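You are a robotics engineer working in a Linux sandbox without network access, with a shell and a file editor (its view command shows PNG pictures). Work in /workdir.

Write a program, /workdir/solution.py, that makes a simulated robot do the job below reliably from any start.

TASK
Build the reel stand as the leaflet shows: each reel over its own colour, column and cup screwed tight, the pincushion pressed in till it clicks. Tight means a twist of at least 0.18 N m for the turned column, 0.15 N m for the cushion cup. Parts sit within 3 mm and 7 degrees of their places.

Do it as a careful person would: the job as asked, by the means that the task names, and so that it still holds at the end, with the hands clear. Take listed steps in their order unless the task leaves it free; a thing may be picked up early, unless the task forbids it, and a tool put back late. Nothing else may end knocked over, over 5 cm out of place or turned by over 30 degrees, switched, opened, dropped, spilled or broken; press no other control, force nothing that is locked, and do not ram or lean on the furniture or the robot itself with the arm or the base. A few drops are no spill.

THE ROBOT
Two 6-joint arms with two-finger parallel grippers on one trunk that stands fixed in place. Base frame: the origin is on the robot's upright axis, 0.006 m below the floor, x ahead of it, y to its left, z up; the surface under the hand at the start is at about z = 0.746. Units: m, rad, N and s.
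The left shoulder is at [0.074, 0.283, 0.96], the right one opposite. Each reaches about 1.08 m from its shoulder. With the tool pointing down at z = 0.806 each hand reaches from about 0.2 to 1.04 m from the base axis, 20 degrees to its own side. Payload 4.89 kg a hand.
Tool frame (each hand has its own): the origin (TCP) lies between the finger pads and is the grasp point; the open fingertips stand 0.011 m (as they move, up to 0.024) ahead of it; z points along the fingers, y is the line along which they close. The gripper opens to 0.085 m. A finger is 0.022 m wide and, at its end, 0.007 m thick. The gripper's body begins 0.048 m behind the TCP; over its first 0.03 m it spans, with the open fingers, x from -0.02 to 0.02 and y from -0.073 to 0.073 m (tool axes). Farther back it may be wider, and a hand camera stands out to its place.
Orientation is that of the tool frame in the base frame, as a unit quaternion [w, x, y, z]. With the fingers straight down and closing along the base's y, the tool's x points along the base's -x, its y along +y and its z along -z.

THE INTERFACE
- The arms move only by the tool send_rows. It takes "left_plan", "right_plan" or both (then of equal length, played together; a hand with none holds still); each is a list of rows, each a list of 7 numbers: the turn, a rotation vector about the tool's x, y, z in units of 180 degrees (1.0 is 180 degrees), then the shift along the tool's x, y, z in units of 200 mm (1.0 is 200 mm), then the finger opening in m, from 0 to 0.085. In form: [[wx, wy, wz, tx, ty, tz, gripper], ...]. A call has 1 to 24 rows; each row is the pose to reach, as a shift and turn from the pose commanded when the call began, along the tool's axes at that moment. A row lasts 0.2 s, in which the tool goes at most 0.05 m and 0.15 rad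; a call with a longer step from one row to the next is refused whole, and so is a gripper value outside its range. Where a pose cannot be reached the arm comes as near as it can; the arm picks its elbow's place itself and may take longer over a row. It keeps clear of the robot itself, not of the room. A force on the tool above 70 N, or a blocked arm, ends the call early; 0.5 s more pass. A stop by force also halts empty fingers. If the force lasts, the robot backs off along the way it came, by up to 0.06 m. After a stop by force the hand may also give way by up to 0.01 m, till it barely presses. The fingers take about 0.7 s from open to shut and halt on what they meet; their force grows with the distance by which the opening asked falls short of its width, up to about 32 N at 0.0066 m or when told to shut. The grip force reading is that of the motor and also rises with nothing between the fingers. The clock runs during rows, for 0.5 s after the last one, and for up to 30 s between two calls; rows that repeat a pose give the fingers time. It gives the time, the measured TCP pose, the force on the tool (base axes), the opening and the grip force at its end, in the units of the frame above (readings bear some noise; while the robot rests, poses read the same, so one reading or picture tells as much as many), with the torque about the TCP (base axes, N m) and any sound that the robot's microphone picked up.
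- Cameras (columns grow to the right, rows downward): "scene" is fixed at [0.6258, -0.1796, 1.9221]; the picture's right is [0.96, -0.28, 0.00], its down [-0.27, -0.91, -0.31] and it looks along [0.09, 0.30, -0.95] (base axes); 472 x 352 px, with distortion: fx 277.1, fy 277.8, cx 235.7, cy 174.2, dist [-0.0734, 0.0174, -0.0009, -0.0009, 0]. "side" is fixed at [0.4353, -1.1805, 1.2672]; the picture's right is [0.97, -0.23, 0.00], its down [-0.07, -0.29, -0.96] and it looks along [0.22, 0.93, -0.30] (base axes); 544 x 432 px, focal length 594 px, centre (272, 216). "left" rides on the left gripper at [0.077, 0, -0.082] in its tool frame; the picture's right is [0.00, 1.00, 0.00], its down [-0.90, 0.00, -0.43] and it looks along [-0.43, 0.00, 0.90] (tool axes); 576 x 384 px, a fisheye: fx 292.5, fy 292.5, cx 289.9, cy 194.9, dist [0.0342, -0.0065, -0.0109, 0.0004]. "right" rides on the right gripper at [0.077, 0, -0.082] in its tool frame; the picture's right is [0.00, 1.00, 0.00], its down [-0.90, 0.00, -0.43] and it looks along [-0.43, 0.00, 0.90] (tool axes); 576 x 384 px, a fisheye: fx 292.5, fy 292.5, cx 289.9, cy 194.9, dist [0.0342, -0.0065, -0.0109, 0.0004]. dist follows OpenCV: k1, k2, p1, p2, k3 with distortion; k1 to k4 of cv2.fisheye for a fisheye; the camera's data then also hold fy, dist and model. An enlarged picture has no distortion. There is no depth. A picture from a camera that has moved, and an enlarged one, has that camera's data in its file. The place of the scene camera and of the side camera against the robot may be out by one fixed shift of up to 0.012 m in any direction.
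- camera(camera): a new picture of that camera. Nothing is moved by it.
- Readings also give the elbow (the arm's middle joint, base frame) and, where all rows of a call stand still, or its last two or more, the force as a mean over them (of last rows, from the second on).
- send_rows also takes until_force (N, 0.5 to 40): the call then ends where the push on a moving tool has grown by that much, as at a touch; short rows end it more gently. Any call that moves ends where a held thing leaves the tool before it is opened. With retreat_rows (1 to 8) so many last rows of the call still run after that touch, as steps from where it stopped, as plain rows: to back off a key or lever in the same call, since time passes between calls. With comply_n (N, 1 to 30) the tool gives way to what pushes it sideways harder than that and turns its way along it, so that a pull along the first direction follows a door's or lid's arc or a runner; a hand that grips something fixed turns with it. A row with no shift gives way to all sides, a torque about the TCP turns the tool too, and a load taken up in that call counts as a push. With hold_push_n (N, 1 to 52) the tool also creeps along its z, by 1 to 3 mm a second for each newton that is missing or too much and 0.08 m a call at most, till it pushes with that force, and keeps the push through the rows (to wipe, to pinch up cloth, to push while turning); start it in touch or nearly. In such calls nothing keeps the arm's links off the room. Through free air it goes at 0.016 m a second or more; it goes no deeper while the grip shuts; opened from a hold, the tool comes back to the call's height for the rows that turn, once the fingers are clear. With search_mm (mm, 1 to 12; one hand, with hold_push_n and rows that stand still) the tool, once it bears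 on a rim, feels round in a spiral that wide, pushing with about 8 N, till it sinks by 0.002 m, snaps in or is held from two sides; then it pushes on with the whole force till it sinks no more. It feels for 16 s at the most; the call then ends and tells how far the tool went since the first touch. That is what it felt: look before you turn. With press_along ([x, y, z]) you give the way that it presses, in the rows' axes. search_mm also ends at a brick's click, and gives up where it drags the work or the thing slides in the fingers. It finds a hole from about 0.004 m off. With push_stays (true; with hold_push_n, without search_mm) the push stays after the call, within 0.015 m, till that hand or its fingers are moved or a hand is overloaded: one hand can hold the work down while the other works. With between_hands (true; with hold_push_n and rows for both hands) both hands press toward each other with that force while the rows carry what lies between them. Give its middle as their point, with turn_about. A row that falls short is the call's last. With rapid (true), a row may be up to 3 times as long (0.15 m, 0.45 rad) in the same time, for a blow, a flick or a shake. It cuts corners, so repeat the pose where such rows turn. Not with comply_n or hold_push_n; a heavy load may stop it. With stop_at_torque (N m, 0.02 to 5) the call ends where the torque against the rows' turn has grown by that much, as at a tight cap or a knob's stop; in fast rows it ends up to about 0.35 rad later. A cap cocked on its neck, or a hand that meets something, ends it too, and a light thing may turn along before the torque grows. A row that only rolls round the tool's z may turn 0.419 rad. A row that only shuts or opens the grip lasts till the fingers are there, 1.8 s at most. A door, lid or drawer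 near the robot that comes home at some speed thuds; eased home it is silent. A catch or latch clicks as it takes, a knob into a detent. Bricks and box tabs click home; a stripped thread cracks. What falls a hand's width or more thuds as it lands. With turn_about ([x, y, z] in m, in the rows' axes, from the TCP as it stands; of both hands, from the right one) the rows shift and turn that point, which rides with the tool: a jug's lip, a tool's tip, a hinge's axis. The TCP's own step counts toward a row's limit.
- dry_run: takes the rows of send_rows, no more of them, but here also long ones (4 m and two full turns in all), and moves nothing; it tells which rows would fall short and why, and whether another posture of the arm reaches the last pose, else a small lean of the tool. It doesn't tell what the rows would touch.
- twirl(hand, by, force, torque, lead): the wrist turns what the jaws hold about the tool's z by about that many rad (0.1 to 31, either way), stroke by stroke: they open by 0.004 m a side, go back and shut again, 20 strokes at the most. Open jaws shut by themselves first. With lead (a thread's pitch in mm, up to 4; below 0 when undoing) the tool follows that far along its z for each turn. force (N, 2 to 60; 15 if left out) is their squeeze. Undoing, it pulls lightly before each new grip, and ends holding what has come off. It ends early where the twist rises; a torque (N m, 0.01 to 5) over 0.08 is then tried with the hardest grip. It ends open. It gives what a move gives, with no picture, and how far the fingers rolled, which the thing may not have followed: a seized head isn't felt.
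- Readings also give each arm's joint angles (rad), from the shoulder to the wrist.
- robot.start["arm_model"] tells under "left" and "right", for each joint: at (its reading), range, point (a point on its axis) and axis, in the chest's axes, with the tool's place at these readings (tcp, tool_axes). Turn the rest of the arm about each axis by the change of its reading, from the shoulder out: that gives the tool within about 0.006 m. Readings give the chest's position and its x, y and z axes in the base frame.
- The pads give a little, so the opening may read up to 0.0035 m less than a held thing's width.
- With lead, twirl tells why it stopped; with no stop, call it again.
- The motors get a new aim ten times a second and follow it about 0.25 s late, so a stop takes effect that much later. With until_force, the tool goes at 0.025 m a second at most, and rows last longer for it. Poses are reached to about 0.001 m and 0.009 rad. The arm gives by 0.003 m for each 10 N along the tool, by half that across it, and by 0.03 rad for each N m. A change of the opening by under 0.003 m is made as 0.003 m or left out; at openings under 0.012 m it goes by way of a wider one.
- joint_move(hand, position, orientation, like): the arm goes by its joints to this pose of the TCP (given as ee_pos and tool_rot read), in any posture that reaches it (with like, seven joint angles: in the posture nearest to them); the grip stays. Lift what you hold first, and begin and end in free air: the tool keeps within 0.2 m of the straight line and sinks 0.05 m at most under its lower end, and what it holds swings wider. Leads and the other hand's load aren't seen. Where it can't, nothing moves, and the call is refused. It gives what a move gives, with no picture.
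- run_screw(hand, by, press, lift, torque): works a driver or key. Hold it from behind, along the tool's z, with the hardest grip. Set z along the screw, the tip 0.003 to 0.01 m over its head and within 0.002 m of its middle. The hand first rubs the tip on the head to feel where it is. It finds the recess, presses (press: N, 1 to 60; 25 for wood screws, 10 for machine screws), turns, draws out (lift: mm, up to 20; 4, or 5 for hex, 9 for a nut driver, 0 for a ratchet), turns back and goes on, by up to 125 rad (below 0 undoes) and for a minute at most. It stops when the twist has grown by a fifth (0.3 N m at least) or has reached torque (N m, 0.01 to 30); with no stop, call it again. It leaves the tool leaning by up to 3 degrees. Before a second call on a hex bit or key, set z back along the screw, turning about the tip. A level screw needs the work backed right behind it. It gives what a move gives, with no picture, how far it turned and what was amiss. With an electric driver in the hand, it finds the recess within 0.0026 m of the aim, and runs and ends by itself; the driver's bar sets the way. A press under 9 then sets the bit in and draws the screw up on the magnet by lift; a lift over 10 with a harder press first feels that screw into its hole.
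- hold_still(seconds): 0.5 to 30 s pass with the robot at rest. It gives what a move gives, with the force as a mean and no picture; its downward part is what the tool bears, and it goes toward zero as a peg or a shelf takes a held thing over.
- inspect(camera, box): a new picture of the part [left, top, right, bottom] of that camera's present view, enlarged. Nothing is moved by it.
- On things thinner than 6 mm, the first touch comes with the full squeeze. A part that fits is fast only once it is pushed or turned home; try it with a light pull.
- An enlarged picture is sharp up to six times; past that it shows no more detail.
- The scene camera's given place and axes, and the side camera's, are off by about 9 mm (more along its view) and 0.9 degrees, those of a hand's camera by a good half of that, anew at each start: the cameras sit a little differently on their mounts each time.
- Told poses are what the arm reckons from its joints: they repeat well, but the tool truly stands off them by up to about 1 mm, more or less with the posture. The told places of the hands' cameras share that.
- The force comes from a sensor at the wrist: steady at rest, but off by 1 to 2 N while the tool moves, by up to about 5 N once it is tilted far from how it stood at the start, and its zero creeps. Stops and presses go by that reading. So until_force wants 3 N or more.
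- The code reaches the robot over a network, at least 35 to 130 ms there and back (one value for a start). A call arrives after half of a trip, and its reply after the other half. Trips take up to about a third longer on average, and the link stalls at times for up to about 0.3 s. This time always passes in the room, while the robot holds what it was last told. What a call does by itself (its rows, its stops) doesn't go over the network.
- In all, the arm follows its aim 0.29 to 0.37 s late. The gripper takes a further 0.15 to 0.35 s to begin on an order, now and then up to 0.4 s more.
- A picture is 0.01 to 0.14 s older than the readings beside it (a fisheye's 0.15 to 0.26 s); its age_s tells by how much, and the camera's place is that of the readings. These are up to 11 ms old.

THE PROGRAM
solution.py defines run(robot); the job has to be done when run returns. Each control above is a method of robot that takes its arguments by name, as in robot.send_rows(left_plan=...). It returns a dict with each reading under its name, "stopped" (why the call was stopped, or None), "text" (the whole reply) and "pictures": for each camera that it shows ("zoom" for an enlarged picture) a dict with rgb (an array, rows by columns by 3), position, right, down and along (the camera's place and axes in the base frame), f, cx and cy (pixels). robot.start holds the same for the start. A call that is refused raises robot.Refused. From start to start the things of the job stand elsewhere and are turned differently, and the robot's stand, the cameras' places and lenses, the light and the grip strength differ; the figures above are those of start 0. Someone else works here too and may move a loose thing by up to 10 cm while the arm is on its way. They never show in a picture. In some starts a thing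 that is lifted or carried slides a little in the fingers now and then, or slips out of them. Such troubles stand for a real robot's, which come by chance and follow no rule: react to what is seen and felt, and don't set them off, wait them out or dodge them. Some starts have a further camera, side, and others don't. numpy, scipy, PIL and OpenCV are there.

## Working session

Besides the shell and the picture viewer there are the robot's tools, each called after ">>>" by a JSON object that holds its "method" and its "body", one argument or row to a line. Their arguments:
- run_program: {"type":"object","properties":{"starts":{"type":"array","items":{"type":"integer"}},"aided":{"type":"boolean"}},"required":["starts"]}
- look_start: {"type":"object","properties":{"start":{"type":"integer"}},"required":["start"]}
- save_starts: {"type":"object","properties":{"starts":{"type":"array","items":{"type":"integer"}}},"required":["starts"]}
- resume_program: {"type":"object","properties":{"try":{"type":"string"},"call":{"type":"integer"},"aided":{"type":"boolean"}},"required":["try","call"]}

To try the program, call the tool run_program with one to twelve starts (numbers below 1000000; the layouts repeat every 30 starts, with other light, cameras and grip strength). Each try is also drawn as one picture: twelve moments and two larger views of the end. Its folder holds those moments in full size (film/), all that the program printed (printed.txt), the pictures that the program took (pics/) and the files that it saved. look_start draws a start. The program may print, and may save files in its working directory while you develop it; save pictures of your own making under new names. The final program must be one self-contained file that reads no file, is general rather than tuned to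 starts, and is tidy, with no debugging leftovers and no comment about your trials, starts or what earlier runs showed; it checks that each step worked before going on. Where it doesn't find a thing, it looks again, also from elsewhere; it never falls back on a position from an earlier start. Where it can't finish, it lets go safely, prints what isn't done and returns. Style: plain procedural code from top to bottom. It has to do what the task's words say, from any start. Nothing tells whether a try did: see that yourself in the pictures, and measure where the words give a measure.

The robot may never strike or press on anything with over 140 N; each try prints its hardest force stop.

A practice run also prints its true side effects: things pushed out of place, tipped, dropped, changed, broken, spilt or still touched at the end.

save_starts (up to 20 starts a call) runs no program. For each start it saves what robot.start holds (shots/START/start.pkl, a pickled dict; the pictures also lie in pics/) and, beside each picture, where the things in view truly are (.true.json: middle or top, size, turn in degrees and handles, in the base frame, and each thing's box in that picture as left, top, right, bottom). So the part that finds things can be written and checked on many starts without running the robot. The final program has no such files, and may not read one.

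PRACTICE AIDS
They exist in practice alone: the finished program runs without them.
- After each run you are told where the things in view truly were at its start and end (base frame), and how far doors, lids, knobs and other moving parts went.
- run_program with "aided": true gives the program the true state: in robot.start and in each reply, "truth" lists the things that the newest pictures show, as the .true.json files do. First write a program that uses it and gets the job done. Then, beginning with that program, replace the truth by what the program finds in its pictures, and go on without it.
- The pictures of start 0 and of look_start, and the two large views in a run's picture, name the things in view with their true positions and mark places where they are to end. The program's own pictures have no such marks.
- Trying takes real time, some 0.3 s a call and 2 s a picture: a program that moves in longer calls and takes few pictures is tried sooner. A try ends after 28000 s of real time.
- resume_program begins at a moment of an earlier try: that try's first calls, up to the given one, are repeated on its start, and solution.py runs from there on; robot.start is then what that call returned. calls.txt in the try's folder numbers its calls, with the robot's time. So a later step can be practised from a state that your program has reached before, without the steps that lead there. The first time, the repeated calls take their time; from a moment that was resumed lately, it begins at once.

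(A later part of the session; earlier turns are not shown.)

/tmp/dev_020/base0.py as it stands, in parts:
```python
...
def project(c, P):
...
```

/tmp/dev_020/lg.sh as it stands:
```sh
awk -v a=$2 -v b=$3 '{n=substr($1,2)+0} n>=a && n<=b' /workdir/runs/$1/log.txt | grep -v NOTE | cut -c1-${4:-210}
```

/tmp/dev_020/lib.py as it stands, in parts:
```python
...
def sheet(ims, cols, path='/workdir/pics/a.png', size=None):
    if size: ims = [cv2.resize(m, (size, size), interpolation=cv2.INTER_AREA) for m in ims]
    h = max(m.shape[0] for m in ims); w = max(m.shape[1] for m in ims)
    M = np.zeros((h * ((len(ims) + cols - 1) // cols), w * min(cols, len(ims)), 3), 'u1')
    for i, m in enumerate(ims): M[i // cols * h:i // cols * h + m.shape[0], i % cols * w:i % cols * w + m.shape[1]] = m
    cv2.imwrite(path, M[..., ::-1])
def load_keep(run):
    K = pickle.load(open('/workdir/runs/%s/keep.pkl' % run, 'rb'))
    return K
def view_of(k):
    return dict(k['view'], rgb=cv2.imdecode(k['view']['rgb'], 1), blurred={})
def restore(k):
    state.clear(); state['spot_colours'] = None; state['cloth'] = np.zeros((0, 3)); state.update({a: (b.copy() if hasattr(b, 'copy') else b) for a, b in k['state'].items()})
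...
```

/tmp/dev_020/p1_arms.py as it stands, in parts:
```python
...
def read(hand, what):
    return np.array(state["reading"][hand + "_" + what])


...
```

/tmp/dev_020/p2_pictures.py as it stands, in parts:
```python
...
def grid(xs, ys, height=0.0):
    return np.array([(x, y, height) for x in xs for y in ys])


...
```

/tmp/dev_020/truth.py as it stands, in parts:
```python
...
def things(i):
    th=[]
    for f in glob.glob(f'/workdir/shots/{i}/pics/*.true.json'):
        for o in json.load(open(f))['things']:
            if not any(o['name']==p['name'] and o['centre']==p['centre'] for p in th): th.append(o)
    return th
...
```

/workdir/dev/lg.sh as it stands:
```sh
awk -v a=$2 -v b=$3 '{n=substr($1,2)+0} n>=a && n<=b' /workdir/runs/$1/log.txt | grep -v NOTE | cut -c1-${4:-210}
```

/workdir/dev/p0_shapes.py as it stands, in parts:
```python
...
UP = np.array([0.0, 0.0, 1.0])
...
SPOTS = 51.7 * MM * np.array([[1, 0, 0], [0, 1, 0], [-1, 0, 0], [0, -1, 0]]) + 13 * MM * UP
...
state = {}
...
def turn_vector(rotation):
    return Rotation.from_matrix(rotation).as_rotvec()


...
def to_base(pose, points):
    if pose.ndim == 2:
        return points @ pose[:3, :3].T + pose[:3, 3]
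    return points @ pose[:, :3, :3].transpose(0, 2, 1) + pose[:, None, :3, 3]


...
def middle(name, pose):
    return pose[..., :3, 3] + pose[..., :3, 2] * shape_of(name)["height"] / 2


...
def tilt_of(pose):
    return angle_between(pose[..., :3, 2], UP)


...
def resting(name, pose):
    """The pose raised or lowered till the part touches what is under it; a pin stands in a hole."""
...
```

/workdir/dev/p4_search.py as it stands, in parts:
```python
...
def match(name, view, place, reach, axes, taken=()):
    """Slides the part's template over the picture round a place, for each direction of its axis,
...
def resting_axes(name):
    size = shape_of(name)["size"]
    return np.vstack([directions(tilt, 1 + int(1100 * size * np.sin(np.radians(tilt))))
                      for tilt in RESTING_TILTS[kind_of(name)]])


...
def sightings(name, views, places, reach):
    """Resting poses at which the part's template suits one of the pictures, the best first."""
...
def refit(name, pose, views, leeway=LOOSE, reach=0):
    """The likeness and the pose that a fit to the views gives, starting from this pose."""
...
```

>>> {"method": "run_program", "body": {
  "starts": [125,132,137,140,142,144,145,150,158,152,141,143],
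  "aided": true
}}

```text
start 125: the program ran to its end; ended at 1235 s after 466 calls; force stops 0; side effects: none; picture: runs/021_start125/film.png
truly, at the start (base frame, m): iron foot middle [0.703, -0.084, 0.781], turned 70.0 degrees; brass washer middle [0.834, 0.151, 0.75], turned -54.0 degrees; reel tier middle [0.888, 0.27, 0.759], turned -98.0 degrees; button dish middle [0.749, 0.387, 0.752], turned -61.0 degrees; reel pin middle [0.831, -0.192, 0.774], turned -98.0 degrees; cotton reel middle [0.749, -0.388, 0.762], turned -40.0 degrees; reel pin middle [0.88, -0.199, 0.774], turned -98.0 degrees; cotton reel middle [0.642, -0.339, 0.762], turned 5.0 degrees; reel pin middle [0.824, -0.242, 0.774], turned -98.0 degrees; cotton reel middle [0.593, -0.394, 0.75], turned 81.0 degrees; reel pin middle [0.874, -0.248, 0.774], turned -98.0 degrees; cotton reel middle [0.946, -0.276, 0.753], turned 100.0 degrees; turned column middle [0.942, -0.182, 0.749], turned -16.0 degrees; cushion cup middle [0.675, 0.314, 0.753], turned -47.0 degrees; velvet pincushion middle [0.8, -0.316, 0.763], turned 35.0 degrees; grey work board middle [0.807, -0.032, 0.746], turned -98.0 degrees
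truly, at the end (base frame, m): iron foot middle [0.703, -0.084, 0.781], turned 70.0 degrees; brass washer middle [0.703, -0.084, 0.772], turned -68.0 degrees; reel tier middle [0.704, -0.084, 0.79], turned -121.0 degrees; button dish middle [0.703, -0.084, 0.877], turned -113.0 degrees; reel pin middle [0.754, -0.071, 0.806], turned -83.0 degrees; cotton reel middle [0.653, -0.098, 0.808], turned 5.0 degrees; reel pin middle [0.653, -0.097, 0.806], turned -83.0 degrees; cotton reel middle [0.717, -0.134, 0.808], turned -41.0 degrees; reel pin middle [0.691, -0.034, 0.806], turned -23.0 degrees; cotton reel middle [0.754, -0.072, 0.808], turned 71.0 degrees; reel pin middle [0.717, -0.134, 0.806], turned -143.0 degrees; cotton reel middle [0.691, -0.035, 0.808], turned 41.0 degrees; turned column middle [0.703, -0.084, 0.844], turned -19.0 degrees; cushion cup middle [0.703, -0.084, 0.893], turned -93.0 degrees; velvet pincushion middle [0.703, -0.084, 0.92], turned 50.0 degrees
The reel stand is built.
STOP:the held thing left the tool@460

start 132: the program ran to its end; ended at 1222 s after 453 calls; force stops 0; side effects: none; picture: runs/021_start132/film.png
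truly, at the start (base frame, m): iron foot middle [0.896, -0.059, 0.788], turned 88.0 degrees; brass washer middle [0.756, 0.053, 0.756], turned -64.0 degrees; reel tier middle [0.874, 0.2, 0.766], turned 84.0 degrees; button dish middle [0.66, 0.127, 0.748], turned -17.0 degrees; reel pin middle [0.834, -0.311, 0.781], turned -95.0 degrees; cotton reel middle [0.692, -0.474, 0.769], turned -93.0 degrees; reel pin middle [0.884, -0.315, 0.781], turned -95.0 degrees; cotton reel middle [0.798, -0.496, 0.769], turned -151.0 degrees; reel pin middle [0.83, -0.361, 0.781], turned -95.0 degrees; cotton reel middle [0.645, -0.226, 0.759], turned -96.0 degrees; reel pin middle [0.88, -0.365, 0.781], turned -95.0 degrees; cotton reel middle [0.776, -0.379, 0.769], turned 154.0 degrees; turned column middle [0.765, -0.267, 0.765], turned 178.0 degrees; cushion cup middle [0.747, 0.239, 0.77], turned 32.0 degrees; velvet pincushion middle [0.658, -0.417, 0.77], turned -175.0 degrees
truly, at the end (base frame, m): iron foot middle [0.732, -0.088, 0.788], turned 88.0 degrees; brass washer middle [0.732, -0.088, 0.778], turned -79.0 degrees; reel tier middle [0.732, -0.088, 0.797], turned 75.0 degrees; button dish middle [0.732, -0.087, 0.883], turned 10.0 degrees; reel pin middle [0.777, -0.062, 0.813], turned -80.0 degrees; cotton reel middle [0.687, -0.115, 0.815], turned -63.0 degrees; reel pin middle [0.688, -0.114, 0.813], turned -81.0 degrees; cotton reel middle [0.758, -0.132, 0.815], turned 179.0 degrees; reel pin middle [0.706, -0.044, 0.813], turned -124.0 degrees; cotton reel middle [0.776, -0.062, 0.815], turned -82.0 degrees; reel pin middle [0.758, -0.133, 0.813], turned -109.0 degrees; cotton reel middle [0.706, -0.044, 0.815], turned 125.0 degrees; turned column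 middle [0.732, -0.088, 0.851], turned -45.0 degrees; cushion cup middle [0.732, -0.088, 0.9], turned -10.0 degrees; velvet pincushion middle [0.732, -0.088, 0.927], turned -145.0 degrees
The reel stand is built.

start 137: the program ran to its end; ended at 1165 s after 458 calls; force stops 0; side effects: none; picture: runs/021_start137/film.png
truly, at the start (base frame, m): iron foot middle [0.657, 0.204, 0.79], turned -54.0 degrees; brass washer middle [0.841, 0.24, 0.759], turned -30.0 degrees; reel tier middle [0.695, 0.586, 0.769], turned -144.0 degrees; button dish middle [0.476, 0.536, 0.751], turned -140.0 degrees; reel pin middle [0.834, 0.037, 0.784], turned -76.0 degrees; cotton reel middle [0.743, 0.049, 0.772], turned -168.0 degrees; reel pin middle [0.882, 0.049, 0.784], turned -76.0 degrees; cotton reel middle [0.718, -0.205, 0.772], turned -119.0 degrees; reel pin middle [0.846, -0.012, 0.784], turned -76.0 degrees; cotton reel middle [0.805, -0.191, 0.772], turned 103.0 degrees; reel pin middle [0.895, 0.001, 0.784], turned -76.0 degrees; cotton reel middle [0.734, -0.12, 0.772], turned 15.0 degrees; turned column middle [0.681, 0.331, 0.768], turned -68.0 degrees; cushion cup middle [0.651, 0.403, 0.773], turned -12.0 degrees; velvet pincushion middle [0.867, -0.077, 0.773], turned 47.0 degrees; grey work board middle [0.752, 0.176, 0.756], turned -76.0 degrees
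truly, at the end (base frame, m): iron foot middle [0.675, 0.171, 0.79], turned -54.0 degrees; brass washer middle [0.675, 0.171, 0.781], turned -46.0 degrees; reel tier middle [0.675, 0.171, 0.8], turned 179.0 degrees; button dish middle [0.675, 0.171, 0.886], turned 180.0 degrees; reel pin middle [0.712, 0.206, 0.815], turned -46.0 degrees; cotton reel middle [0.638, 0.134, 0.818], turned -122.0 degrees; reel pin middle [0.638, 0.134, 0.815], turned -61.0 degrees; cotton reel middle [0.711, 0.132, 0.818], turned 12.0 degrees; reel pin middle [0.639, 0.207, 0.815], turned -76.0 degrees; cotton reel middle [0.712, 0.206, 0.818], turned 58.0 degrees; reel pin middle [0.711, 0.133, 0.815], turned 30.0 degrees; cotton reel middle [0.639, 0.207, 0.818], turned 61.0 degrees; turned column middle [0.675, 0.171, 0.854], turned 174.0 degrees; cushion cup middle [0.675, 0.171, 0.903], turned -52.0 degrees; velvet pincushion middle [0.675, 0.171, 0.929], turned 62.0 degrees
The reel stand is built.
STOP:the held thing left the tool@303; lowerfail yellow reel@303; lost yellow reel@304; lowerfail yellow reel@304; movefail yellow reel@306; slid pincushion 4 3@440

start 140: the program ran to its end; ended at 1195 s after 447 calls; force stops 0; side effects: none; picture: runs/021_start140/film.png
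truly, at the start (base frame, m): iron foot middle [0.854, -0.055, 0.787], turned 42.0 degrees; brass washer middle [0.802, 0.073, 0.756], turned 8.0 degrees; reel tier middle [0.897, 0.225, 0.765], turned 78.0 degrees; button dish middle [0.732, 0.213, 0.758], turned -87.0 degrees; reel pin middle [0.842, -0.276, 0.78], turned -95.0 degrees; cotton reel middle [0.675, -0.274, 0.768], turned 64.0 degrees; reel pin middle [0.891, -0.28, 0.78], turned -95.0 degrees; cotton reel middle [0.751, -0.467, 0.768], turned 177.0 degrees; reel pin middle [0.837, -0.325, 0.78], turned -95.0 degrees; cotton reel middle [0.728, -0.272, 0.768], turned -48.0 degrees; reel pin middle [0.887, -0.33, 0.78], turned -95.0 degrees; cotton reel middle [0.662, -0.39, 0.768], turned -5.0 degrees; turned column middle [0.886, 0.072, 0.765], turned 119.0 degrees; cushion cup middle [0.759, 0.333, 0.759], turned 18.0 degrees; velvet pincushion middle [0.69, -0.545, 0.759], turned 53.0 degrees; grey work board middle [0.811, -0.117, 0.752], turned -95.0 degrees
truly, at the end (base frame, m): iron foot middle [0.742, -0.051, 0.787], turned 42.0 degrees; brass washer middle [0.742, -0.05, 0.778], turned 8.0 degrees; reel tier middle [0.742, -0.05, 0.796], turned 59.0 degrees; button dish middle [0.742, -0.05, 0.882], turned -108.0 degrees; reel pin middle [0.792, -0.038, 0.812], turned -81.0 degrees; cotton reel middle [0.691, -0.064, 0.814], turned 93.0 degrees; reel pin middle [0.691, -0.064, 0.812], turned -65.0 degrees; cotton reel middle [0.755, -0.1, 0.814], turned 132.0 degrees; reel pin middle [0.729, 0.0, 0.812], turned -3.0 degrees; cotton reel middle [0.792, -0.038, 0.814], turned -33.0 degrees; reel pin middle [0.755, -0.1, 0.812], turned -22.0 degrees; cotton reel middle [0.729, -0.001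, 0.814], turned 100.0 degrees; turned column middle [0.742, -0.051, 0.85], turned 64.0 degrees; cushion cup middle [0.742, -0.051, 0.899], turned -24.0 degrees; velvet pincushion middle [0.742, -0.051, 0.926], turned 97.0 degrees
The reel stand is built.
slid third pin 4 1@222; STOP:the held thing left the tool@441

start 142: the program ran to its end; ended at 1280 s after 478 calls; force stops 0; side effects: none; picture: runs/021_start142/film.png
truly, at the start (base frame, m): iron foot middle [0.657, -0.055, 0.777], turned -111.0 degrees; brass washer middle [0.708, 0.081, 0.746], turned 14.0 degrees; reel tier middle [0.839, 0.338, 0.755], turned -75.0 degrees; button dish middle [0.794, 0.182, 0.748], turned 90.0 degrees; reel pin middle [0.773, -0.213, 0.77], turned -95.0 degrees; cotton reel middle [0.551, -0.375, 0.746], turned -97.0 degrees; reel pin middle [0.823, -0.218, 0.77], turned -95.0 degrees; cotton reel middle [0.727, -0.241, 0.758], turned 81.0 degrees; reel pin middle [0.768, -0.263, 0.77], turned -95.0 degrees; cotton reel middle [0.66, -0.226, 0.758], turned -10.0 degrees; reel pin middle [0.818, -0.267, 0.77], turned -95.0 degrees; cotton reel middle [0.666, -0.467, 0.758], turned 72.0 degrees; turned column middle [0.799, -0.167, 0.755], turned 151.0 degrees; cushion cup middle [0.672, 0.269, 0.759], turned 163.0 degrees; velvet pincushion middle [0.586, -0.293, 0.759], turned -76.0 degrees; grey work board middle [0.742, -0.055, 0.742], turned -95.0 degrees
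truly, at the end (base frame, m): iron foot middle [0.657, -0.055, 0.777], turned -111.0 degrees; brass washer middle [0.657, -0.054, 0.768], turned 14.0 degrees; reel tier middle [0.657, -0.055, 0.786], turned -108.0 degrees; button dish middle [0.657, -0.055, 0.873], turned 71.0 degrees; reel pin middle [0.681, -0.101, 0.802], turned -143.0 degrees; cotton reel middle [0.633, -0.009, 0.804], turned -78.0 degrees; reel pin middle [0.634, -0.008, 0.802], turned -139.0 degrees; cotton reel middle [0.61, -0.079, 0.804], turned 52.0 degrees; reel pin middle [0.704, -0.031, 0.802], turned -82.0 degrees; cotton reel middle [0.681, -0.101, 0.804], turned -54.0 degrees; reel pin middle [0.611, -0.078, 0.802], turned -66.0 degrees; cotton reel middle [0.704, -0.031, 0.804], turned 118.0 degrees; turned column middle [0.657, -0.055, 0.84], turned 15.0 degrees; cushion cup middle [0.657, -0.055, 0.889], turned 123.0 degrees; velvet pincushion middle [0.657, -0.055, 0.916], turned -59.0 degrees
The reel stand is built.
slid tier 5 0@102; STOP:the held thing left the tool@163; lowerfail first pin@163; lost first pin@164; lowerfail first pin@164; movefail first pin@166; unseen yellow reel@323; seek yellow reel True@331; STOP:the held thing left the tool@472

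start 144: the program ran to its end; ended at 1115 s after 432 calls; force stops 0; side effects: none; picture: runs/021_start144/film.png
truly, at the start (base frame, m): iron foot middle [0.639, 0.184, 0.777], turned -111.0 degrees; brass washer middle [0.702, 0.365, 0.746], turned 11.0 degrees; reel tier middle [0.729, 0.573, 0.756], turned -107.0 degrees; button dish middle [0.604, 0.423, 0.748], turned -159.0 degrees; reel pin middle [0.835, 0.011, 0.77], turned -79.0 degrees; cotton reel middle [0.716, 0.017, 0.759], turned -164.0 degrees; reel pin middle [0.884, 0.021, 0.77], turned -79.0 degrees; cotton reel middle [0.651, -0.109, 0.746], turned 95.0 degrees; reel pin middle [0.845, -0.038, 0.77], turned -79.0 degrees; cotton reel middle [0.902, -0.226, 0.759], turned 82.0 degrees; reel pin middle [0.894, -0.028, 0.77], turned -79.0 degrees; cotton reel middle [0.821, -0.159, 0.759], turned 38.0 degrees; turned column middle [0.788, 0.289, 0.755], turned 165.0 degrees; cushion cup middle [0.587, 0.51, 0.76], turned -152.0 degrees; velvet pincushion middle [0.787, -0.002, 0.759], turned 76.0 degrees; grey work board middle [0.762, 0.155, 0.743], turned -79.0 degrees
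truly, at the end (base frame, m): iron foot middle [0.684, 0.156, 0.777], turned -110.0 degrees; brass washer middle [0.685, 0.156, 0.768], turned -3.0 degrees; reel tier middle [0.684, 0.156, 0.787], turned -134.0 degrees; button dish middle [0.684, 0.156, 0.873], turned 168.0 degrees; reel pin middle [0.685, 0.103, 0.802], turned -124.0 degrees; cotton reel middle [0.683, 0.207, 0.805], turned -74.0 degrees; reel pin middle [0.683, 0.208, 0.802], turned -111.0 degrees; cotton reel middle [0.631, 0.154, 0.805], turned 176.0 degrees; reel pin middle [0.736, 0.157, 0.802], turned 179.0 degrees; cotton reel middle [0.684, 0.103, 0.805], turned 127.0 degrees; reel pin middle [0.632, 0.155, 0.802], turned -81.0 degrees; cotton reel middle [0.736, 0.157, 0.805], turned -82.0 degrees; turned column middle [0.684, 0.156, 0.841], turned 14.0 degrees; cushion cup middle [0.684, 0.156, 0.89], turned 167.0 degrees; velvet pincushion middle [0.684, 0.156, 0.916], turned 76.0 degrees
The reel stand is built.

start 145: the program ran to its end; ended at 1008 s after 400 calls; force stops 0; side effects: none; picture: runs/021_start145/film.png
truly, at the start (base frame, m): iron foot middle [0.694, 0.078, 0.782], turned 80.0 degrees; brass washer middle [0.677, 0.193, 0.751], turned 139.0 degrees; reel tier middle [0.906, 0.38, 0.761], turned 168.0 degrees; button dish middle [0.785, 0.459, 0.743], turned 81.0 degrees; reel pin middle [0.788, -0.167, 0.775], turned -101.0 degrees; cotton reel middle [0.729, -0.283, 0.764], turned 154.0 degrees; reel pin middle [0.837, -0.176, 0.775], turned -101.0 degrees; cotton reel middle [0.825, -0.285, 0.764], turned 65.0 degrees; reel pin middle [0.778, -0.216, 0.775], turned -101.0 degrees; cotton reel middle [0.743, -0.447, 0.758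], turned -170.0 degrees; reel pin middle [0.827, -0.226, 0.775], turned -101.0 degrees; cotton reel middle [0.706, -0.364, 0.764], turned 74.0 degrees; turned column middle [0.9, 0.131, 0.76], turned -160.0 degrees; cushion cup middle [0.947, 0.21, 0.765], turned 71.0 degrees; velvet pincushion middle [0.726, -0.136, 0.764], turned 125.0 degrees; grey work board middle [0.774, -0.006, 0.748], turned -101.0 degrees
truly, at the end (base frame, m): iron foot middle [0.695, 0.078, 0.782], turned 80.0 degrees; brass washer middle [0.695, 0.078, 0.773], turned 124.0 degrees; reel tier middle [0.695, 0.078, 0.792], turned 137.0 degrees; button dish middle [0.785, 0.459, 0.743], turned 81.0 degrees; reel pin middle [0.643, 0.076, 0.807], turned -41.0 degrees; cotton reel middle [0.729, -0.283, 0.764], turned 154.0 degrees; reel pin middle [0.747, 0.079, 0.807], turned -86.0 degrees; cotton reel middle [0.825, -0.285, 0.764], turned 65.0 degrees; reel pin middle [0.697, 0.025, 0.807], turned -42.0 degrees; cotton reel middle [0.743, -0.447, 0.758], turned -170.0 degrees; reel pin middle [0.734, 0.127, 0.795], turned -68.0 degrees; cotton reel middle [0.707, -0.364, 0.764], turned 74.0 degrees; turned column middle [0.695, 0.078, 0.846], turned 56.0 degrees; cushion cup middle [0.947, 0.21, 0.765], turned 71.0 degrees; velvet pincushion middle [0.726, -0.136, 0.764], turned 125.0 degrees
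Not done: fourth pin, blue reel, green reel, yellow reel, red reel, dish, cup, pincushion
slid tier 4 0@109; STOP:the held thing left the tool@237; lowerfail fourth pin@237; lost fourth pin@238; lowerfail fourth pin@238; movefail fourth pin@240; lowerfail fourth pin@272; slid fourth pin 4 1@274; lowerfail fourth pin@281; movefail fourth pin@283; unseen fourth pin@295; unseen fourth pin@3

start 150: the program ran to its end; ended at 2238 s after 1056 calls; force stops 0; side effects: none; picture: runs/021_start150/film.png
truly, at the start (base frame, m): iron foot middle [0.868, 0.067, 0.787], turned 41.0 degrees; brass washer middle [0.706, 0.289, 0.756], turned 89.0 degrees; reel tier middle [0.821, 0.394, 0.766], turned -82.0 degrees; button dish middle [0.601, 0.433, 0.748], turned 66.0 degrees; reel pin middle [0.891, -0.065, 0.78], turned -82.0 degrees; cotton reel middle [0.835, -0.201, 0.769], turned 166.0 degrees; reel pin middle [0.941, -0.058, 0.78], turned -82.0 degrees; cotton reel middle [0.763, -0.288, 0.769], turned 144.0 degrees; reel pin middle [0.898, -0.115, 0.78], turned -82.0 degrees; cotton reel middle [0.943, -0.297, 0.769], turned -80.0 degrees; reel pin middle [0.948, -0.108, 0.78], turned -82.0 degrees; cotton reel middle [0.766, -0.094, 0.769], turned 138.0 degrees; turned column middle [0.915, 0.188, 0.765], turned -91.0 degrees; cushion cup middle [0.692, 0.456, 0.77], turned 24.0 degrees; velvet pincushion middle [0.637, 0.185, 0.762], turned -36.0 degrees; grey work board middle [0.825, 0.082, 0.753], turned -82.0 degrees
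truly, at the end (base frame, m): iron foot middle [0.866, 0.066, 0.787], turned 65.0 degrees; brass washer middle [0.706, 0.289, 0.756], turned 89.0 degrees; reel tier middle [0.821, 0.394, 0.766], turned -82.0 degrees; button dish middle [0.601, 0.433, 0.748], turned 66.0 degrees; reel pin middle [0.891, -0.065, 0.78], turned -82.0 degrees; cotton reel middle [0.836, -0.201, 0.769], turned 166.0 degrees; reel pin middle [0.941, -0.058, 0.78], turned -82.0 degrees; cotton reel middle [0.763, -0.288, 0.769], turned 144.0 degrees; reel pin middle [0.898, -0.115, 0.78], turned -82.0 degrees; cotton reel middle [0.943, -0.297, 0.769], turned -80.0 degrees; reel pin middle [0.948, -0.108, 0.78], turned -82.0 degrees; cotton reel middle [0.766, -0.094, 0.769], turned 138.0 degrees; turned column middle [0.918, 0.188, 0.765], turned -6.0 degrees; cushion cup middle [0.692, 0.456, 0.77], turned 24.0 degrees; velvet pincushion middle [0.637, 0.185, 0.762], turned -36.0 degrees
Not done: foot, washer, tier, column, first pin, second pin, third pin, fourth pin, blue reel, green reel, yellow reel, red reel, dish, cup, pincushion
unseen yellow reel@83; unseen yellow reel@87; unseen yellow reel@92; unseen first pin@100; unseen first pin@104; unseen first pin@108; unseen second pin@112; unseen second pin@116; unseen third pin@126; unseen third pin@130; unseen fourth pin@138; unseen fourth pin@142; lowerfail foot@164; lowerfail

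start 158: the program ran to its end; ended at 1183 s after 450 calls; force stops 0; side effects: none; picture: runs/021_start158/film.png
truly, at the start (base frame, m): iron foot middle [0.495, -0.009, 0.779], turned -100.0 degrees; brass washer middle [0.47, 0.212, 0.738], turned 48.0 degrees; reel tier middle [0.703, 0.383, 0.758], turned -126.0 degrees; button dish middle [0.508, 0.299, 0.75], turned -164.0 degrees; reel pin middle [0.647, -0.163, 0.773], turned -93.0 degrees; cotton reel middle [0.554, -0.416, 0.761], turned -55.0 degrees; reel pin middle [0.697, -0.166, 0.773], turned -93.0 degrees; cotton reel middle [0.472, -0.235, 0.761], turned -72.0 degrees; reel pin middle [0.644, -0.213, 0.773], turned -93.0 degrees; cotton reel middle [0.494, -0.302, 0.761], turned 78.0 degrees; reel pin middle [0.694, -0.216, 0.773], turned -93.0 degrees; cotton reel middle [0.654, -0.317, 0.761], turned 24.0 degrees; turned column middle [0.582, 0.155, 0.757], turned 154.0 degrees; cushion cup middle [0.524, 0.441, 0.752], turned 13.0 degrees; velvet pincushion middle [0.622, -0.447, 0.752], turned -88.0 degrees; folded blue top middle [0.834, -0.48, 0.773], turned -92.0 degrees
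truly, at the end (base frame, m): iron foot middle [0.533, -0.017, 0.779], turned -115.0 degrees; brass washer middle [0.534, -0.017, 0.77], turned 32.0 degrees; reel tier middle [0.534, -0.017, 0.789], turned -165.0 degrees; button dish middle [0.533, -0.016, 0.875], turned 158.0 degrees; reel pin middle [0.508, -0.062, 0.804], turned -18.0 degrees; cotton reel middle [0.559, 0.028, 0.807], turned 5.0 degrees; reel pin middle [0.559, 0.028, 0.804], turned -63.0 degrees; cotton reel middle [0.488, 0.008, 0.807], turned -87.0 degrees; reel pin middle [0.578, -0.043, 0.804], turned -94.0 degrees; cotton reel middle [0.507, -0.062, 0.807], turned 122.0 degrees; reel pin middle [0.488, 0.009, 0.804], turned -125.0 degrees; cotton reel middle [0.578, -0.043, 0.807], turned 10.0 degrees; turned column middle [0.533, -0.017, 0.843], turned -19.0 degrees; cushion cup middle [0.533, -0.017, 0.892], turned -48.0 degrees; velvet pincushion middle [0.533, -0.017, 0.918], turned 32.0 degrees
The reel stand is built.
STOP:the held thing left the tool@444

start 152: the program ran to its end; ended at 1345 s after 500 calls; force stops 0; side effects: none; picture: runs/021_start152/film.png
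truly, at the start (base frame, m): iron foot middle [0.616, 0.08, 0.782], turned -133.0 degrees; brass washer middle [0.755, 0.224, 0.75], turned -115.0 degrees; reel tier middle [0.704, 0.511, 0.757], turned 103.0 degrees; button dish middle [0.604, 0.365, 0.752], turned -131.0 degrees; reel pin middle [0.805, -0.088, 0.775], turned -87.0 degrees; cotton reel middle [0.763, -0.217, 0.763], turned -97.0 degrees; reel pin middle [0.855, -0.085, 0.775], turned -87.0 degrees; cotton reel middle [0.932, -0.136, 0.753], turned 83.0 degrees; reel pin middle [0.808, -0.138, 0.775], turned -87.0 degrees; cotton reel middle [0.728, -0.164, 0.763], turned -32.0 degrees; reel pin middle [0.858, -0.135, 0.775], turned -87.0 degrees; cotton reel middle [0.846, -0.044, 0.763], turned 94.0 degrees; turned column middle [0.586, 0.27, 0.754], turned -124.0 degrees; cushion cup middle [0.559, 0.48, 0.754], turned 173.0 degrees; velvet pincushion middle [0.711, -0.428, 0.754], turned 149.0 degrees; grey work board middle [0.751, 0.064, 0.747], turned -87.0 degrees
truly, at the end (base frame, m): iron foot middle [0.675, 0.09, 0.782], turned -134.0 degrees; brass washer middle [0.676, 0.089, 0.772], turned -116.0 degrees; reel tier middle [0.676, 0.089, 0.791], turned 59.0 degrees; button dish middle [0.675, 0.09, 0.877], turned 13.0 degrees; reel pin middle [0.726, 0.102, 0.807], turned -177.0 degrees; cotton reel middle [0.625, 0.078, 0.809], turned -69.0 degrees; reel pin middle [0.625, 0.077, 0.807], turned -78.0 degrees; cotton reel middle [0.689, 0.039, 0.809], turned 115.0 degrees; reel pin middle [0.663, 0.139, 0.807], turned -57.0 degrees; cotton reel middle [0.726, 0.102, 0.809], turned -29.0 degrees; reel pin middle [0.688, 0.039, 0.807], turned -36.0 degrees; cotton reel middle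 [0.664, 0.139, 0.809], turned 112.0 degrees; turned column middle [0.675, 0.09, 0.845], turned -33.0 degrees; cushion cup middle [0.675, 0.09, 0.894], turned 112.0 degrees; velvet pincushion middle [0.675, 0.09, 0.921], turned -6.0 degrees
The reel stand is built.
slid fourth pin 12 6@245; slid fourth pin 7 7@248; STOP:the held thing left the tool@456; lowerfail pincushion@456; lost pincushion@457; lowerfail pincushion@457; movefail pincushion@459

start 141: the program ran to its end; ended at 1291 s after 491 calls; force stops 0; side effects: none; picture: runs/021_start141/film.png
truly, at the start (base frame, m): iron foot middle [0.68, -0.021, 0.78], turned -160.0 degrees; brass washer middle [0.536, 0.068, 0.749], turned 42.0 degrees; reel tier middle [0.608, 0.37, 0.757], turned 88.0 degrees; button dish middle [0.547, 0.191, 0.751], turned -79.0 degrees; reel pin middle [0.755, -0.197, 0.773], turned -79.0 degrees; cotton reel middle [0.573, -0.193, 0.762], turned -15.0 degrees; reel pin middle [0.804, -0.188, 0.773], turned -79.0 degrees; cotton reel middle [0.625, -0.408, 0.762], turned 138.0 degrees; reel pin middle [0.764, -0.246, 0.773], turned -79.0 degrees; cotton reel middle [0.672, -0.18, 0.762], turned 136.0 degrees; reel pin middle [0.813, -0.237, 0.773], turned -79.0 degrees; cotton reel middle [0.723, -0.444, 0.762], turned -74.0 degrees; turned column middle [0.743, 0.09, 0.758], turned -45.0 degrees; cushion cup middle [0.463, 0.31, 0.753], turned 48.0 degrees; velvet pincushion middle [0.471, -0.065, 0.752], turned 61.0 degrees; grey work board middle [0.682, -0.053, 0.746], turned -79.0 degrees
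truly, at the end (base frame, m): iron foot middle [0.631, -0.031, 0.78], turned -160.0 degrees; brass washer middle [0.631, -0.031, 0.771], turned 42.0 degrees; reel tier middle [0.631, -0.031, 0.79], turned 45.0 degrees; button dish middle [0.631, -0.031, 0.876], turned -99.0 degrees; reel pin middle [0.682, -0.031, 0.805], turned -63.0 degrees; cotton reel middle [0.578, -0.032, 0.808], turned -15.0 degrees; reel pin middle [0.579, -0.031, 0.805], turned -63.0 degrees; cotton reel middle [0.631, -0.084, 0.808], turned -149.0 degrees; reel pin middle [0.631, 0.021, 0.805], turned -20.0 degrees; cotton reel middle [0.682, -0.03, 0.808], turned 103.0 degrees; reel pin middle [0.631, -0.083, 0.805], turned -20.0 degrees; cotton reel middle [0.63, 0.02, 0.808], turned 16.0 degrees; turned column middle [0.631, -0.031, 0.844], turned 150.0 degrees; cushion cup middle [0.631, -0.031, 0.892], turned 4.0 degrees; velvet pincushion middle [0.631, -0.031, 0.919], turned 66.0 degrees
The reel stand is built.
unseen cup@50; unseen cup@55; movefail green reel@300; STOP:the held thing left the tool@485

start 143: the program ran to its end; ended at 1058 s after 408 calls; force stops 0; side effects: none; picture: runs/021_start143/film.png
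truly, at the start (base frame, m): iron foot middle [0.649, 0.336, 0.777], turned 31.0 degrees; brass washer middle [0.791, 0.473, 0.746], turned -157.0 degrees; reel tier middle [0.55, 0.744, 0.755], turned 22.0 degrees; button dish middle [0.462, 0.566, 0.748], turned 111.0 degrees; reel pin middle [0.835, 0.289, 0.77], turned -58.0 degrees; cotton reel middle [0.649, 0.213, 0.752], turned -175.0 degrees; reel pin middle [0.877, 0.316, 0.77], turned -58.0 degrees; cotton reel middle [0.721, 0.198, 0.758], turned 127.0 degrees; reel pin middle [0.862, 0.247, 0.77], turned -58.0 degrees; cotton reel middle [0.895, 0.086, 0.758], turned 8.0 degrees; reel pin middle [0.904, 0.274, 0.77], turned -58.0 degrees; cotton reel middle [0.891, 0.02, 0.758], turned -40.0 degrees; turned column middle [0.763, 0.545, 0.754], turned -23.0 degrees; cushion cup middle [0.672, 0.665, 0.759], turned 60.0 degrees; velvet pincushion middle [0.806, 0.038, 0.759], turned 42.0 degrees
truly, at the end (base frame, m): iron foot middle [0.649, 0.336, 0.777], turned 31.0 degrees; brass washer middle [0.649, 0.336, 0.768], turned -171.0 degrees; reel tier middle [0.65, 0.336, 0.786], turned -15.0 degrees; button dish middle [0.649, 0.337, 0.872], turned 76.0 degrees; reel pin middle [0.624, 0.381, 0.802], turned -103.0 degrees; cotton reel middle [0.605, 0.31, 0.804], turned 155.0 degrees; reel pin middle [0.675, 0.291, 0.802], turned -105.0 degrees; cotton reel middle [0.676, 0.291, 0.804], turned 97.0 degrees; reel pin middle [0.605, 0.31, 0.802], turned -58.0 degrees; cotton reel middle [0.694, 0.362, 0.804], turned 53.0 degrees; reel pin middle [0.694, 0.362, 0.802], turned -40.0 degrees; cotton reel middle [0.624, 0.381, 0.804], turned -55.0 degrees; turned column middle [0.649, 0.336, 0.84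], turned -159.0 degrees; cushion cup middle [0.649, 0.336, 0.889], turned 16.0 degrees; velvet pincushion middle [0.649, 0.336, 0.916], turned 57.0 degrees
The reel stand is built.
STOP:the held thing left the tool@402
```

```bash
cd /workdir; bash dev/lg.sh 021_start150 0 185 200 | head -40; python3 - <<'E'
exec(open('/workdir/dev/lib.py').read())
K=load_keep('021_start150')
for k in K[:45]:
    b=k['state']['board']; print(k['n'], (b[:3,3]*1e3).round(), np.degrees(turn_vector(b[:3,:3]))[2].round(1), end=' | ') if k is K[0] or (b!=pb).any() else None; pb=b
E
ls runs/021_start150/pics | head -5
```

```text
[34 74] calibrate right True [64.7 48.1 56.1 69.4 60.3] at [867.  67. 788.] err [-0.5 -0.5  0.8] tilt 0.0/0
[46 104] calibrate left True [69.1 74.2 65.6 55.9 63.6] at [867.  67. 788.] err [-0.7 -0.3  0.8] tilt 0.2/0
[50 139] examine tier left 0.61 at [821. 394. 766.] err [0.1 0.4 0.3] tilt 0.1/0
[54 150] examine column left 0.61 at [915. 188. 765.] err [0.4 0.1 0. ] tilt 91.0/91
[58 162] examine dish left 0.72 at [601. 433. 748.] err [ 0.1 -0.1  0.1] tilt 0.1/0
[62 177] examine cup left 0.60 at [692. 456. 770.] err [ 0.3  0.2 -0.3] tilt 0.2/0
[66 190] examine pincushion left 0.50 at [637. 185. 762.] err [ 0.  -0.3  0.4] tilt 69.3/69
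[70 204] examine washer left 0.72 at [706. 289. 756.] err [-0.2  0.3  0.2] tilt 0.3/0
[74 218] examine blue reel left 0.74 at [766. -94. 769.] err [-0.2  0.   0. ] tilt 0.3/0
[79 237] examine green reel right 0.72 at [ 943. -297.  769.] err [ 0.1 -0.2 -0.1] tilt 0.2/0
[83 251] examine yellow reel right 0.23 at [581.  24. 766.] err [-184.6  118.1   -3. ] tilt 93.9/0
[87 258] examine yellow reel right 0.09 at [ 602. -119.  763.] err [-163.8  -24.7   -5.9] tilt 85.4/0
[92 272] examine yellow reel left 0.14 at [690. 297. 779.] err [-76.3 390.9   9.9] tilt 18.5/0
[96 289] examine red reel left 0.69 at [ 835. -200.  769.] err [ 0.2  0.7 -0.4] tilt 0.2/0
[100 305] examine first pin left 0.29 at [651. 483. 781.] err [-239.8  548.3    1.3] tilt 6.7/0
[104 311] examine first pin left 0.10 at [622. 458. 770.] err [-269.1  523.5  -10.4] tilt 90.3/0
[108 316] examine first pin left 0.24 at [519. 530. 755.] err [-371.8  594.9  -25.1] tilt 97.1/0
[112 328] examine second pin left 0.21 at [651. 483. 781.] err [-239.8  548.3    1.3] tilt 6.7/0
[116 333] examine second pin left 0.30 at [622. 458. 770.] err [-269.1  523.5  -10.4] tilt 90.3/0
[121 348] examine second pin right 0.63 at [ 898. -115.  781.] err [0.3 0.4 1.2] tilt 0.2/0
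[126 365] examine third pin left 0.19 at [651. 483. 781.] err [-239.8  548.3    1.3] tilt 6.7/0
[130 371] examine third pin left 0.15 at [622. 458. 770.] err [-269.1  523.5  -10.4] tilt 90.3/0
[134 378] examine third pin left 0.60 at [941. -58. 781.] err [-0.3  0.   0.8] tilt 0.2/0
[138 392] examine fourth pin left 0.26 at [651. 483. 781.] err [-239.8  548.3    1.3] tilt 6.7/0
[142 398] examine fourth pin left 0.27 at [622. 458. 770.] err [-269.1  523.5  -10.4] tilt 90.3/0
[146 407] examine fourth pin left 0.53 at [ 898. -115.  781.] err [0.  0.3 1.2] tilt 0.1/0
[146 407] stock missing ['yellow reel'] new tier[ 5 30]T0 colu[11  9]T91 dish[-17  37]T0 cup[-7 38]T0 pinc[-17  12]T69 wash[-8 22]T0 blue[ -8 -17]T0 gree[  7 -40]T0 red [ -2 -29]T0 seco[  5 -21]T0 thi
[146 407] BUILD real 809 foot
[150 414] examine foot left 0.61 at [867.  67. 788.] err [-0.8 -0.   0.9] tilt 0.1/0
[150 414] move foot left pitch 0 lean 0 pad [ -0. -15.] to [747.   47.7 762.1] T0 entry 0
[154 428]       send_ 7 p [866.9  66.9 815.4] F [-0.2 -0.1 -0.3] o 0.0195  
[154 428]   reach True ['0.70'] [-0.3  0.  -0.1]
[158 433]   hold True 0.54 0.54 0.54 0.54 0.26 0.54 0.54 0.54 0.09 0.09 0.09 0.10 0.10 0.54 0.54 0.54 0.09 0.33 0.07 0.10 0.06 0.06 0.54 0.54 0.08 0.08 0.04 0.04 0.05 0.06 0.08 0.09 0.07 0.10 0.08 0.0
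[161 438]   hold True 0.56 0.56 0.55 0.56 0.21 0.56 0.56 0.56 0.09 0.10 0.09 0.11 0.11 0.14 0.56 0.56 0.08 0.08 0.05 0.06 0.07 0.09 0.55 0.56 0.08 0.08 0.03 0.04 0.05 0.04 0.04 0.04 0.06 0.08 0.06 0.0
[163 444]       send_ 7 p [747.2  48.6 817.9] F [ 0.3  0.1 -8.7] o 0.0075  
[164 446]   lower False [ 0.2 -0.5 14.8]
[166 447]   hold True 0.55 0.55 0.55 0.55 0.26 0.55 0.55 0.55 0.08 0.08 0.07 0.07 0.12 0.14 0.55 0.55 0.07 0.11 0.08 0.09 0.06 0.13 0.55 0.55 0.07 0.08 0.04 0.04 0.06 0.06 0.06 0.07 0.08 0.11 0.08 0.1
[169 452]   hold True 0.56 0.56 0.56 0.56 0.21 0.56 0.56 0.56 0.10 0.10 0.08 0.08 0.13 0.13 0.56 0.56 0.09 0.12 0.05 0.06 0.07 0.12 0.56 0.56 0.08 0.08 0.05 0.06 0.06 0.06 0.06 0.06 0.07 0.10 0.06 0.0
[171 457]       send_ 7 p [747.6  48.1 817.4] F [-0.2  0.  -9.3] o 0.0075  
[172 459]   lower False [ 1.1 -0.1 14.9]
5 [800.  94. 752.] 10.0 | 48 [817.  88. 762.] 7.9 | 000_left.json
000_left.png
000_right.json
000_right.png
000_scene.json
```

```bash
cd /workdir; bash dev/lg.sh 021_start145 228 400 190
```

```text
[229 640] examine fourth pin right 0.57 at [ 828. -225.  777.] err [0.8 0.6 1.7] tilt 0.1/0
[229 640] move fourth pin right pitch 10 lean 10 pad [ 0. -9.] to [694.1 129.4 781.4] T0 entry 0.01
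[232 647]       send_ 7 p [ 824.9 -225.8  803.7] F [-0.4  0.  -0.2] o 0.018  
[232 647]   reach True ['0.70'] [-0.4 -0.3  0.1]
[236 653]   hold True 0.60 0.61 o 0.006 moved [-0.6 -0.2  1. ] 0.6 at [ 828. -226.  796.] err [ 1.4  0.2 -0.1] tilt 0.6/0
[237 655]       send_ p [ 809.9 -185.   957. ] F [ 0.  -0.2 -0.2] o 0.0 STOP the held thing left the tool
[237 655]   lower False [ 118.5 -314.   120.6]
[238 656]   hold False  o 0.0 moved [0. 0. 0.] 0.0 at [ 813. -184.  929.] err [-16.7   4.6 164.9] tilt 1.6/95
[238 656]   lower False [ 118.5 -314.   120.4]
[248 674] examine fourth pin right 0.55 at [ 830. -189.  765.] err [ 0.3 -0.1  0.7] tilt 95.2/95
[248 674] stock missing [] new four[  9 -17]T95
[252 682] stand right 63: 00 64 56 55 47 54 third pin off [-0.3 -0.6  0.2] at [747.  79. 808.] err [-0.4 -0.1  1.4] tilt 0.4/0 moved [-0.3  0.3 -0.4]
[256 691] examine fourth pin right 0.55 at [ 830. -189.  764.] err [0.1 0.  0.4] tilt 95.3/95
[256 691] move fourth pin right pitch 60 lean 36 pad [-8. -2.] to [693.6 129.6 781.1] T0 entry 0.01
[260 701]       send_ 7 p [ 833.  -170.   786.8] F [1.2 1.3 2.5] o 0.0115  
[260 701]   reach True ['0.67'] [0.5 0.3 1.9]
[264 706]   hold True 0.63 0.64 o 0.006 moved [ 0.4 -0.3 -1.1] 2.7 at [ 830. -189.  784.] err [0.3 0.8 2.1] tilt 97.9/95
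[267 713]   hold True 0.62 0.62 o 0.006 moved [ 0.2 -0.2 -0.1] 0.9 at [693. 129. 833.] err [-0.9  0.3  1.1] tilt 0.9/3
[269 716]       send_ 7 p [670.4 128.  834.2] F [-0.7  0.3 -0.3] o 0.006 STOP touch
[270 721]       send_ 9 p [670.3 128.2 833.9] F [-0.2 -0.5  8.7] o 0.006  
[271 738]       send_ 9 5 p [669.2 123.8 830.1] F [-1.6  1.4  7.2] o 0.006  the right tool went since the first touch: [-0.0009, -0.0044, -0.0037]
[272 740]   lower False [-0.7 -4.3 20.8]
[274 741]   hold True 0.33 0.45 0.38 0.40 0.38 0.38 0.51 0.60 0.53 0.56 0.34 0.35 0.34 0.35 0.50 0.56 0.34 0.36 0.32 0.30 0.40 0.44 0.30 0.31 0.36 0.37 0.27 0.32 0.36 0.38 0.24 0.27 0.18 0.2
[277 745]   hold True 0.61 0.61 o 0.006 moved [-0.1 -0.   0.7] 1.1 at [694. 130. 833.] err [-2.1  1.6  1. ] tilt 1.3/5
[279 749]       send_ 7 p [671.7 133.7 831.1] F [ 0.2  0.1 -0.3] o 0.006 STOP touch
[280 753]       send_ 9 p [670.9 134.  830.6] F [-1.4  0.   8.6] o 0.006  
[281 768]       send_ 9 5 p [674.7 137.3 822.2] F [-0.1  0.  -1.3] o 0.0 STOP the right tool went since the first touch: [0.0036, 0.0032, -0.0085] | the held thing left the tool
[281 768]   lower False [3.3 4.8 1.3]
[287 780] stock missing [] new 
[291 794] stand right 62: 00 62 57 54 46 50 third pin off [-0.2 -0.2  0. ] at [747.  79. 808.] err [0.1 0.  1. ] tilt 0.4/0 moved [ 0.4 -0.  -0.1]
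[295 804] examine fourth pin right 0.02 at [697. 134. 809.] err [-37.2   7.4  14.4] tilt 0.1/96
[299 812] stock missing ['fourth pin'] new 
[323 854] examine fourth pin right 0.16 at [ 956. -247.  753.] err [ 259.1 -272.2  -53.9] tilt 4.3/0
[327 860] examine fourth pin right 0.18 at [ 959. -165.  752.] err [ 212.4 -244.3  -55.4] tilt 4.0/0
[331 866] examine fourth pin right 0.12 at [1000. -246.  740.] err [ 303.  -271.4  -66.6] tilt 93.1/0
[331 866] stock missing ['fourth pin'] new 
[355 909] examine fourth pin right 0.15 at [ 945. -197.  763.] err [ 247.7 -222.2  -44.1] tilt 1.2/0
[359 915] examine fourth pin right 0.19 at [ 936. -221.  774.] err [ 238.5 -246.4  -33.2] tilt 15.1/0
[364 929] examine fourth pin left 0.26 at [988. 564. 739.] err [254.  437.1 -56.1] tilt 92.3/96
[364 929] stock missing ['fourth pin'] new 
[390 981] examine fourth pin left 0.30 at [1086.  544.  745.] err [352.  416.9 -50.2] tilt 92.9/96
[395 996] examine fourth pin right 0.15 at [ 961. -215.  738.] err [ 264.4 -240.   -69.5] tilt 88.4/0
[399 1002] examine fourth pin right 0.18 at [ 958. -167.  752.] err [ 260.8 -192.3  -55. ] tilt 3.6/0
[399 1002] stock missing ['fourth pin'] new 
```

```bash
cd /workdir; cat > /tmp/a3.py <<'E'
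exec(open('/workdir/dev/lib.py').read())
K = load_keep('021_start145'); name='fourth pin'; c=np.array([.734,.127,.795]); ims=[]
for ns in ((285,287),(297,299)):
    ks=[k for k in K if k['n'] in ns]; restore(ks[-1]); views=[view_of(k) for k in ks]; state['things'].pop(name,None); things=state['things']
    centre=np.r_[.697,.134,state['board'][2,3]+.015]; steps=np.linspace(-.12,.12,4)
    places=np.vstack([centre+grid(steps,steps), to_base(things["tier"], SPOTS + 0.012 * UP)])
    for i, p in enumerate(sightings(name, views, places, 0.045)):
        if i>=80: break
        d = np.linalg.norm((middle(name,p)-c)[:2])
        if i<3 or d<0.03: print(i, (middle(name,p)*1e3).round(), round(tilt_of(p)), 'd %.0f'%(d*1e3), ['%.2f sunk %.0f'%(s,(resting(name,q)-q)[2,3]*1e3) for s,q in [refit(name,p,views,reach=r) for r in (0,0.02)]])
    for v in views:
        sc=match(name,v,c,.005,resting_axes(name))[0]; print(sc.round(2))
        x,y = project(v, c).astype(int); ims.append(cv2.resize(v['rgb'][max(y-100,0):y+100, max(x-100,0):x+100],(300,300)))
ims+=[view_of(k)['rgb'] for k in K if k['n'] in (259,264,267,277)]
sheet(ims,4,size=300)
E
python3 /tmp/a3.py
```

```text
0 [722. 145. 752.] 95 d 22 ['0.01 sunk -0', '0.01 sunk -0']
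1 [724. 145. 752.] 95 d 21 ['0.00 sunk 0', '0.01 sunk 0']
2 [773. 144. 752.] 95 d 43 ['0.09 sunk -1', '0.07 sunk -1']
10 [727. 144. 752.] 95 d 18 ['0.00 sunk 0', '0.00 sunk 0']
11 [751. 140. 751.] 95 d 22 ['0.02 sunk 0', '0.01 sunk -1']
12 [752. 140. 752.] 95 d 22 ['0.04 sunk 0', '0.06 sunk 0']
16 [722. 144. 752.] 95 d 21 ['0.00 sunk 0', '0.00 sunk 0']
28 [718. 132. 752.] 95 d 17 ['0.00 sunk 0', '0.00 sunk 0']
[0.17 0.48 0.34 0.19 0.14 0.1  0.09 0.12 0.11 0.13 0.15 0.19 0.24 0.22 0.25 0.36 0.39 0.23 0.15 0.12 0.1  0.08 0.12 0.1  0.11 0.1  0.14 0.16 0.19 0.23 0.33]
[0.07 0.51 0.31 0.21 0.13 0.1  0.07 0.05 0.03 0.04 0.05 0.05 0.1  0.13 0.2  0.29 0.43 0.25 0.11 0.11 0.1  0.08 0.06 0.05 0.06 0.07 0.08 0.07 0.1  0.15 0.33]
0 [722. 146. 752.] 95 d 23 ['0.01 sunk 0', '0.07 sunk -0']
1 [725. 145. 752.] 95 d 21 ['0.00 sunk 0', '0.01 sunk -0']
2 [773. 144. 752.] 95 d 42 ['0.10 sunk -2', '0.07 sunk -1']
10 [752. 141. 751.] 95 d 22 ['0.03 sunk 0', '0.01 sunk -1']
12 [733. 147. 752.] 95 d 20 ['0.01 sunk 1', '0.01 sunk 1']
15 [753. 140. 752.] 95 d 23 ['0.05 sunk -0', '0.08 sunk 0']
18 [714. 143. 752.] 95 d 26 ['0.00 sunk 0', '0.00 sunk 0']
27 [720. 135. 752.] 95 d 16 ['0.00 sunk 0', '0.00 sunk 0']
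31 [709. 140. 752.] 95 d 28 ['0.00 sunk 0', '0.00 sunk 0']
[0.18 0.48 0.34 0.17 0.12 0.1  0.08 0.11 0.1  0.12 0.14 0.17 0.21 0.2  0.23 0.36 0.38 0.21 0.15 0.11 0.09 0.07 0.11 0.09 0.09 0.09 0.13 0.14 0.17 0.23 0.32]
[0.06 0.49 0.3  0.22 0.13 0.1  0.08 0.06 0.04 0.04 0.05 0.05 0.09 0.13 0.19 0.3  0.42 0.25 0.12 0.11 0.1  0.09 0.07 0.05 0.06 0.07 0.07 0.07 0.1  0.16 0.32]
```

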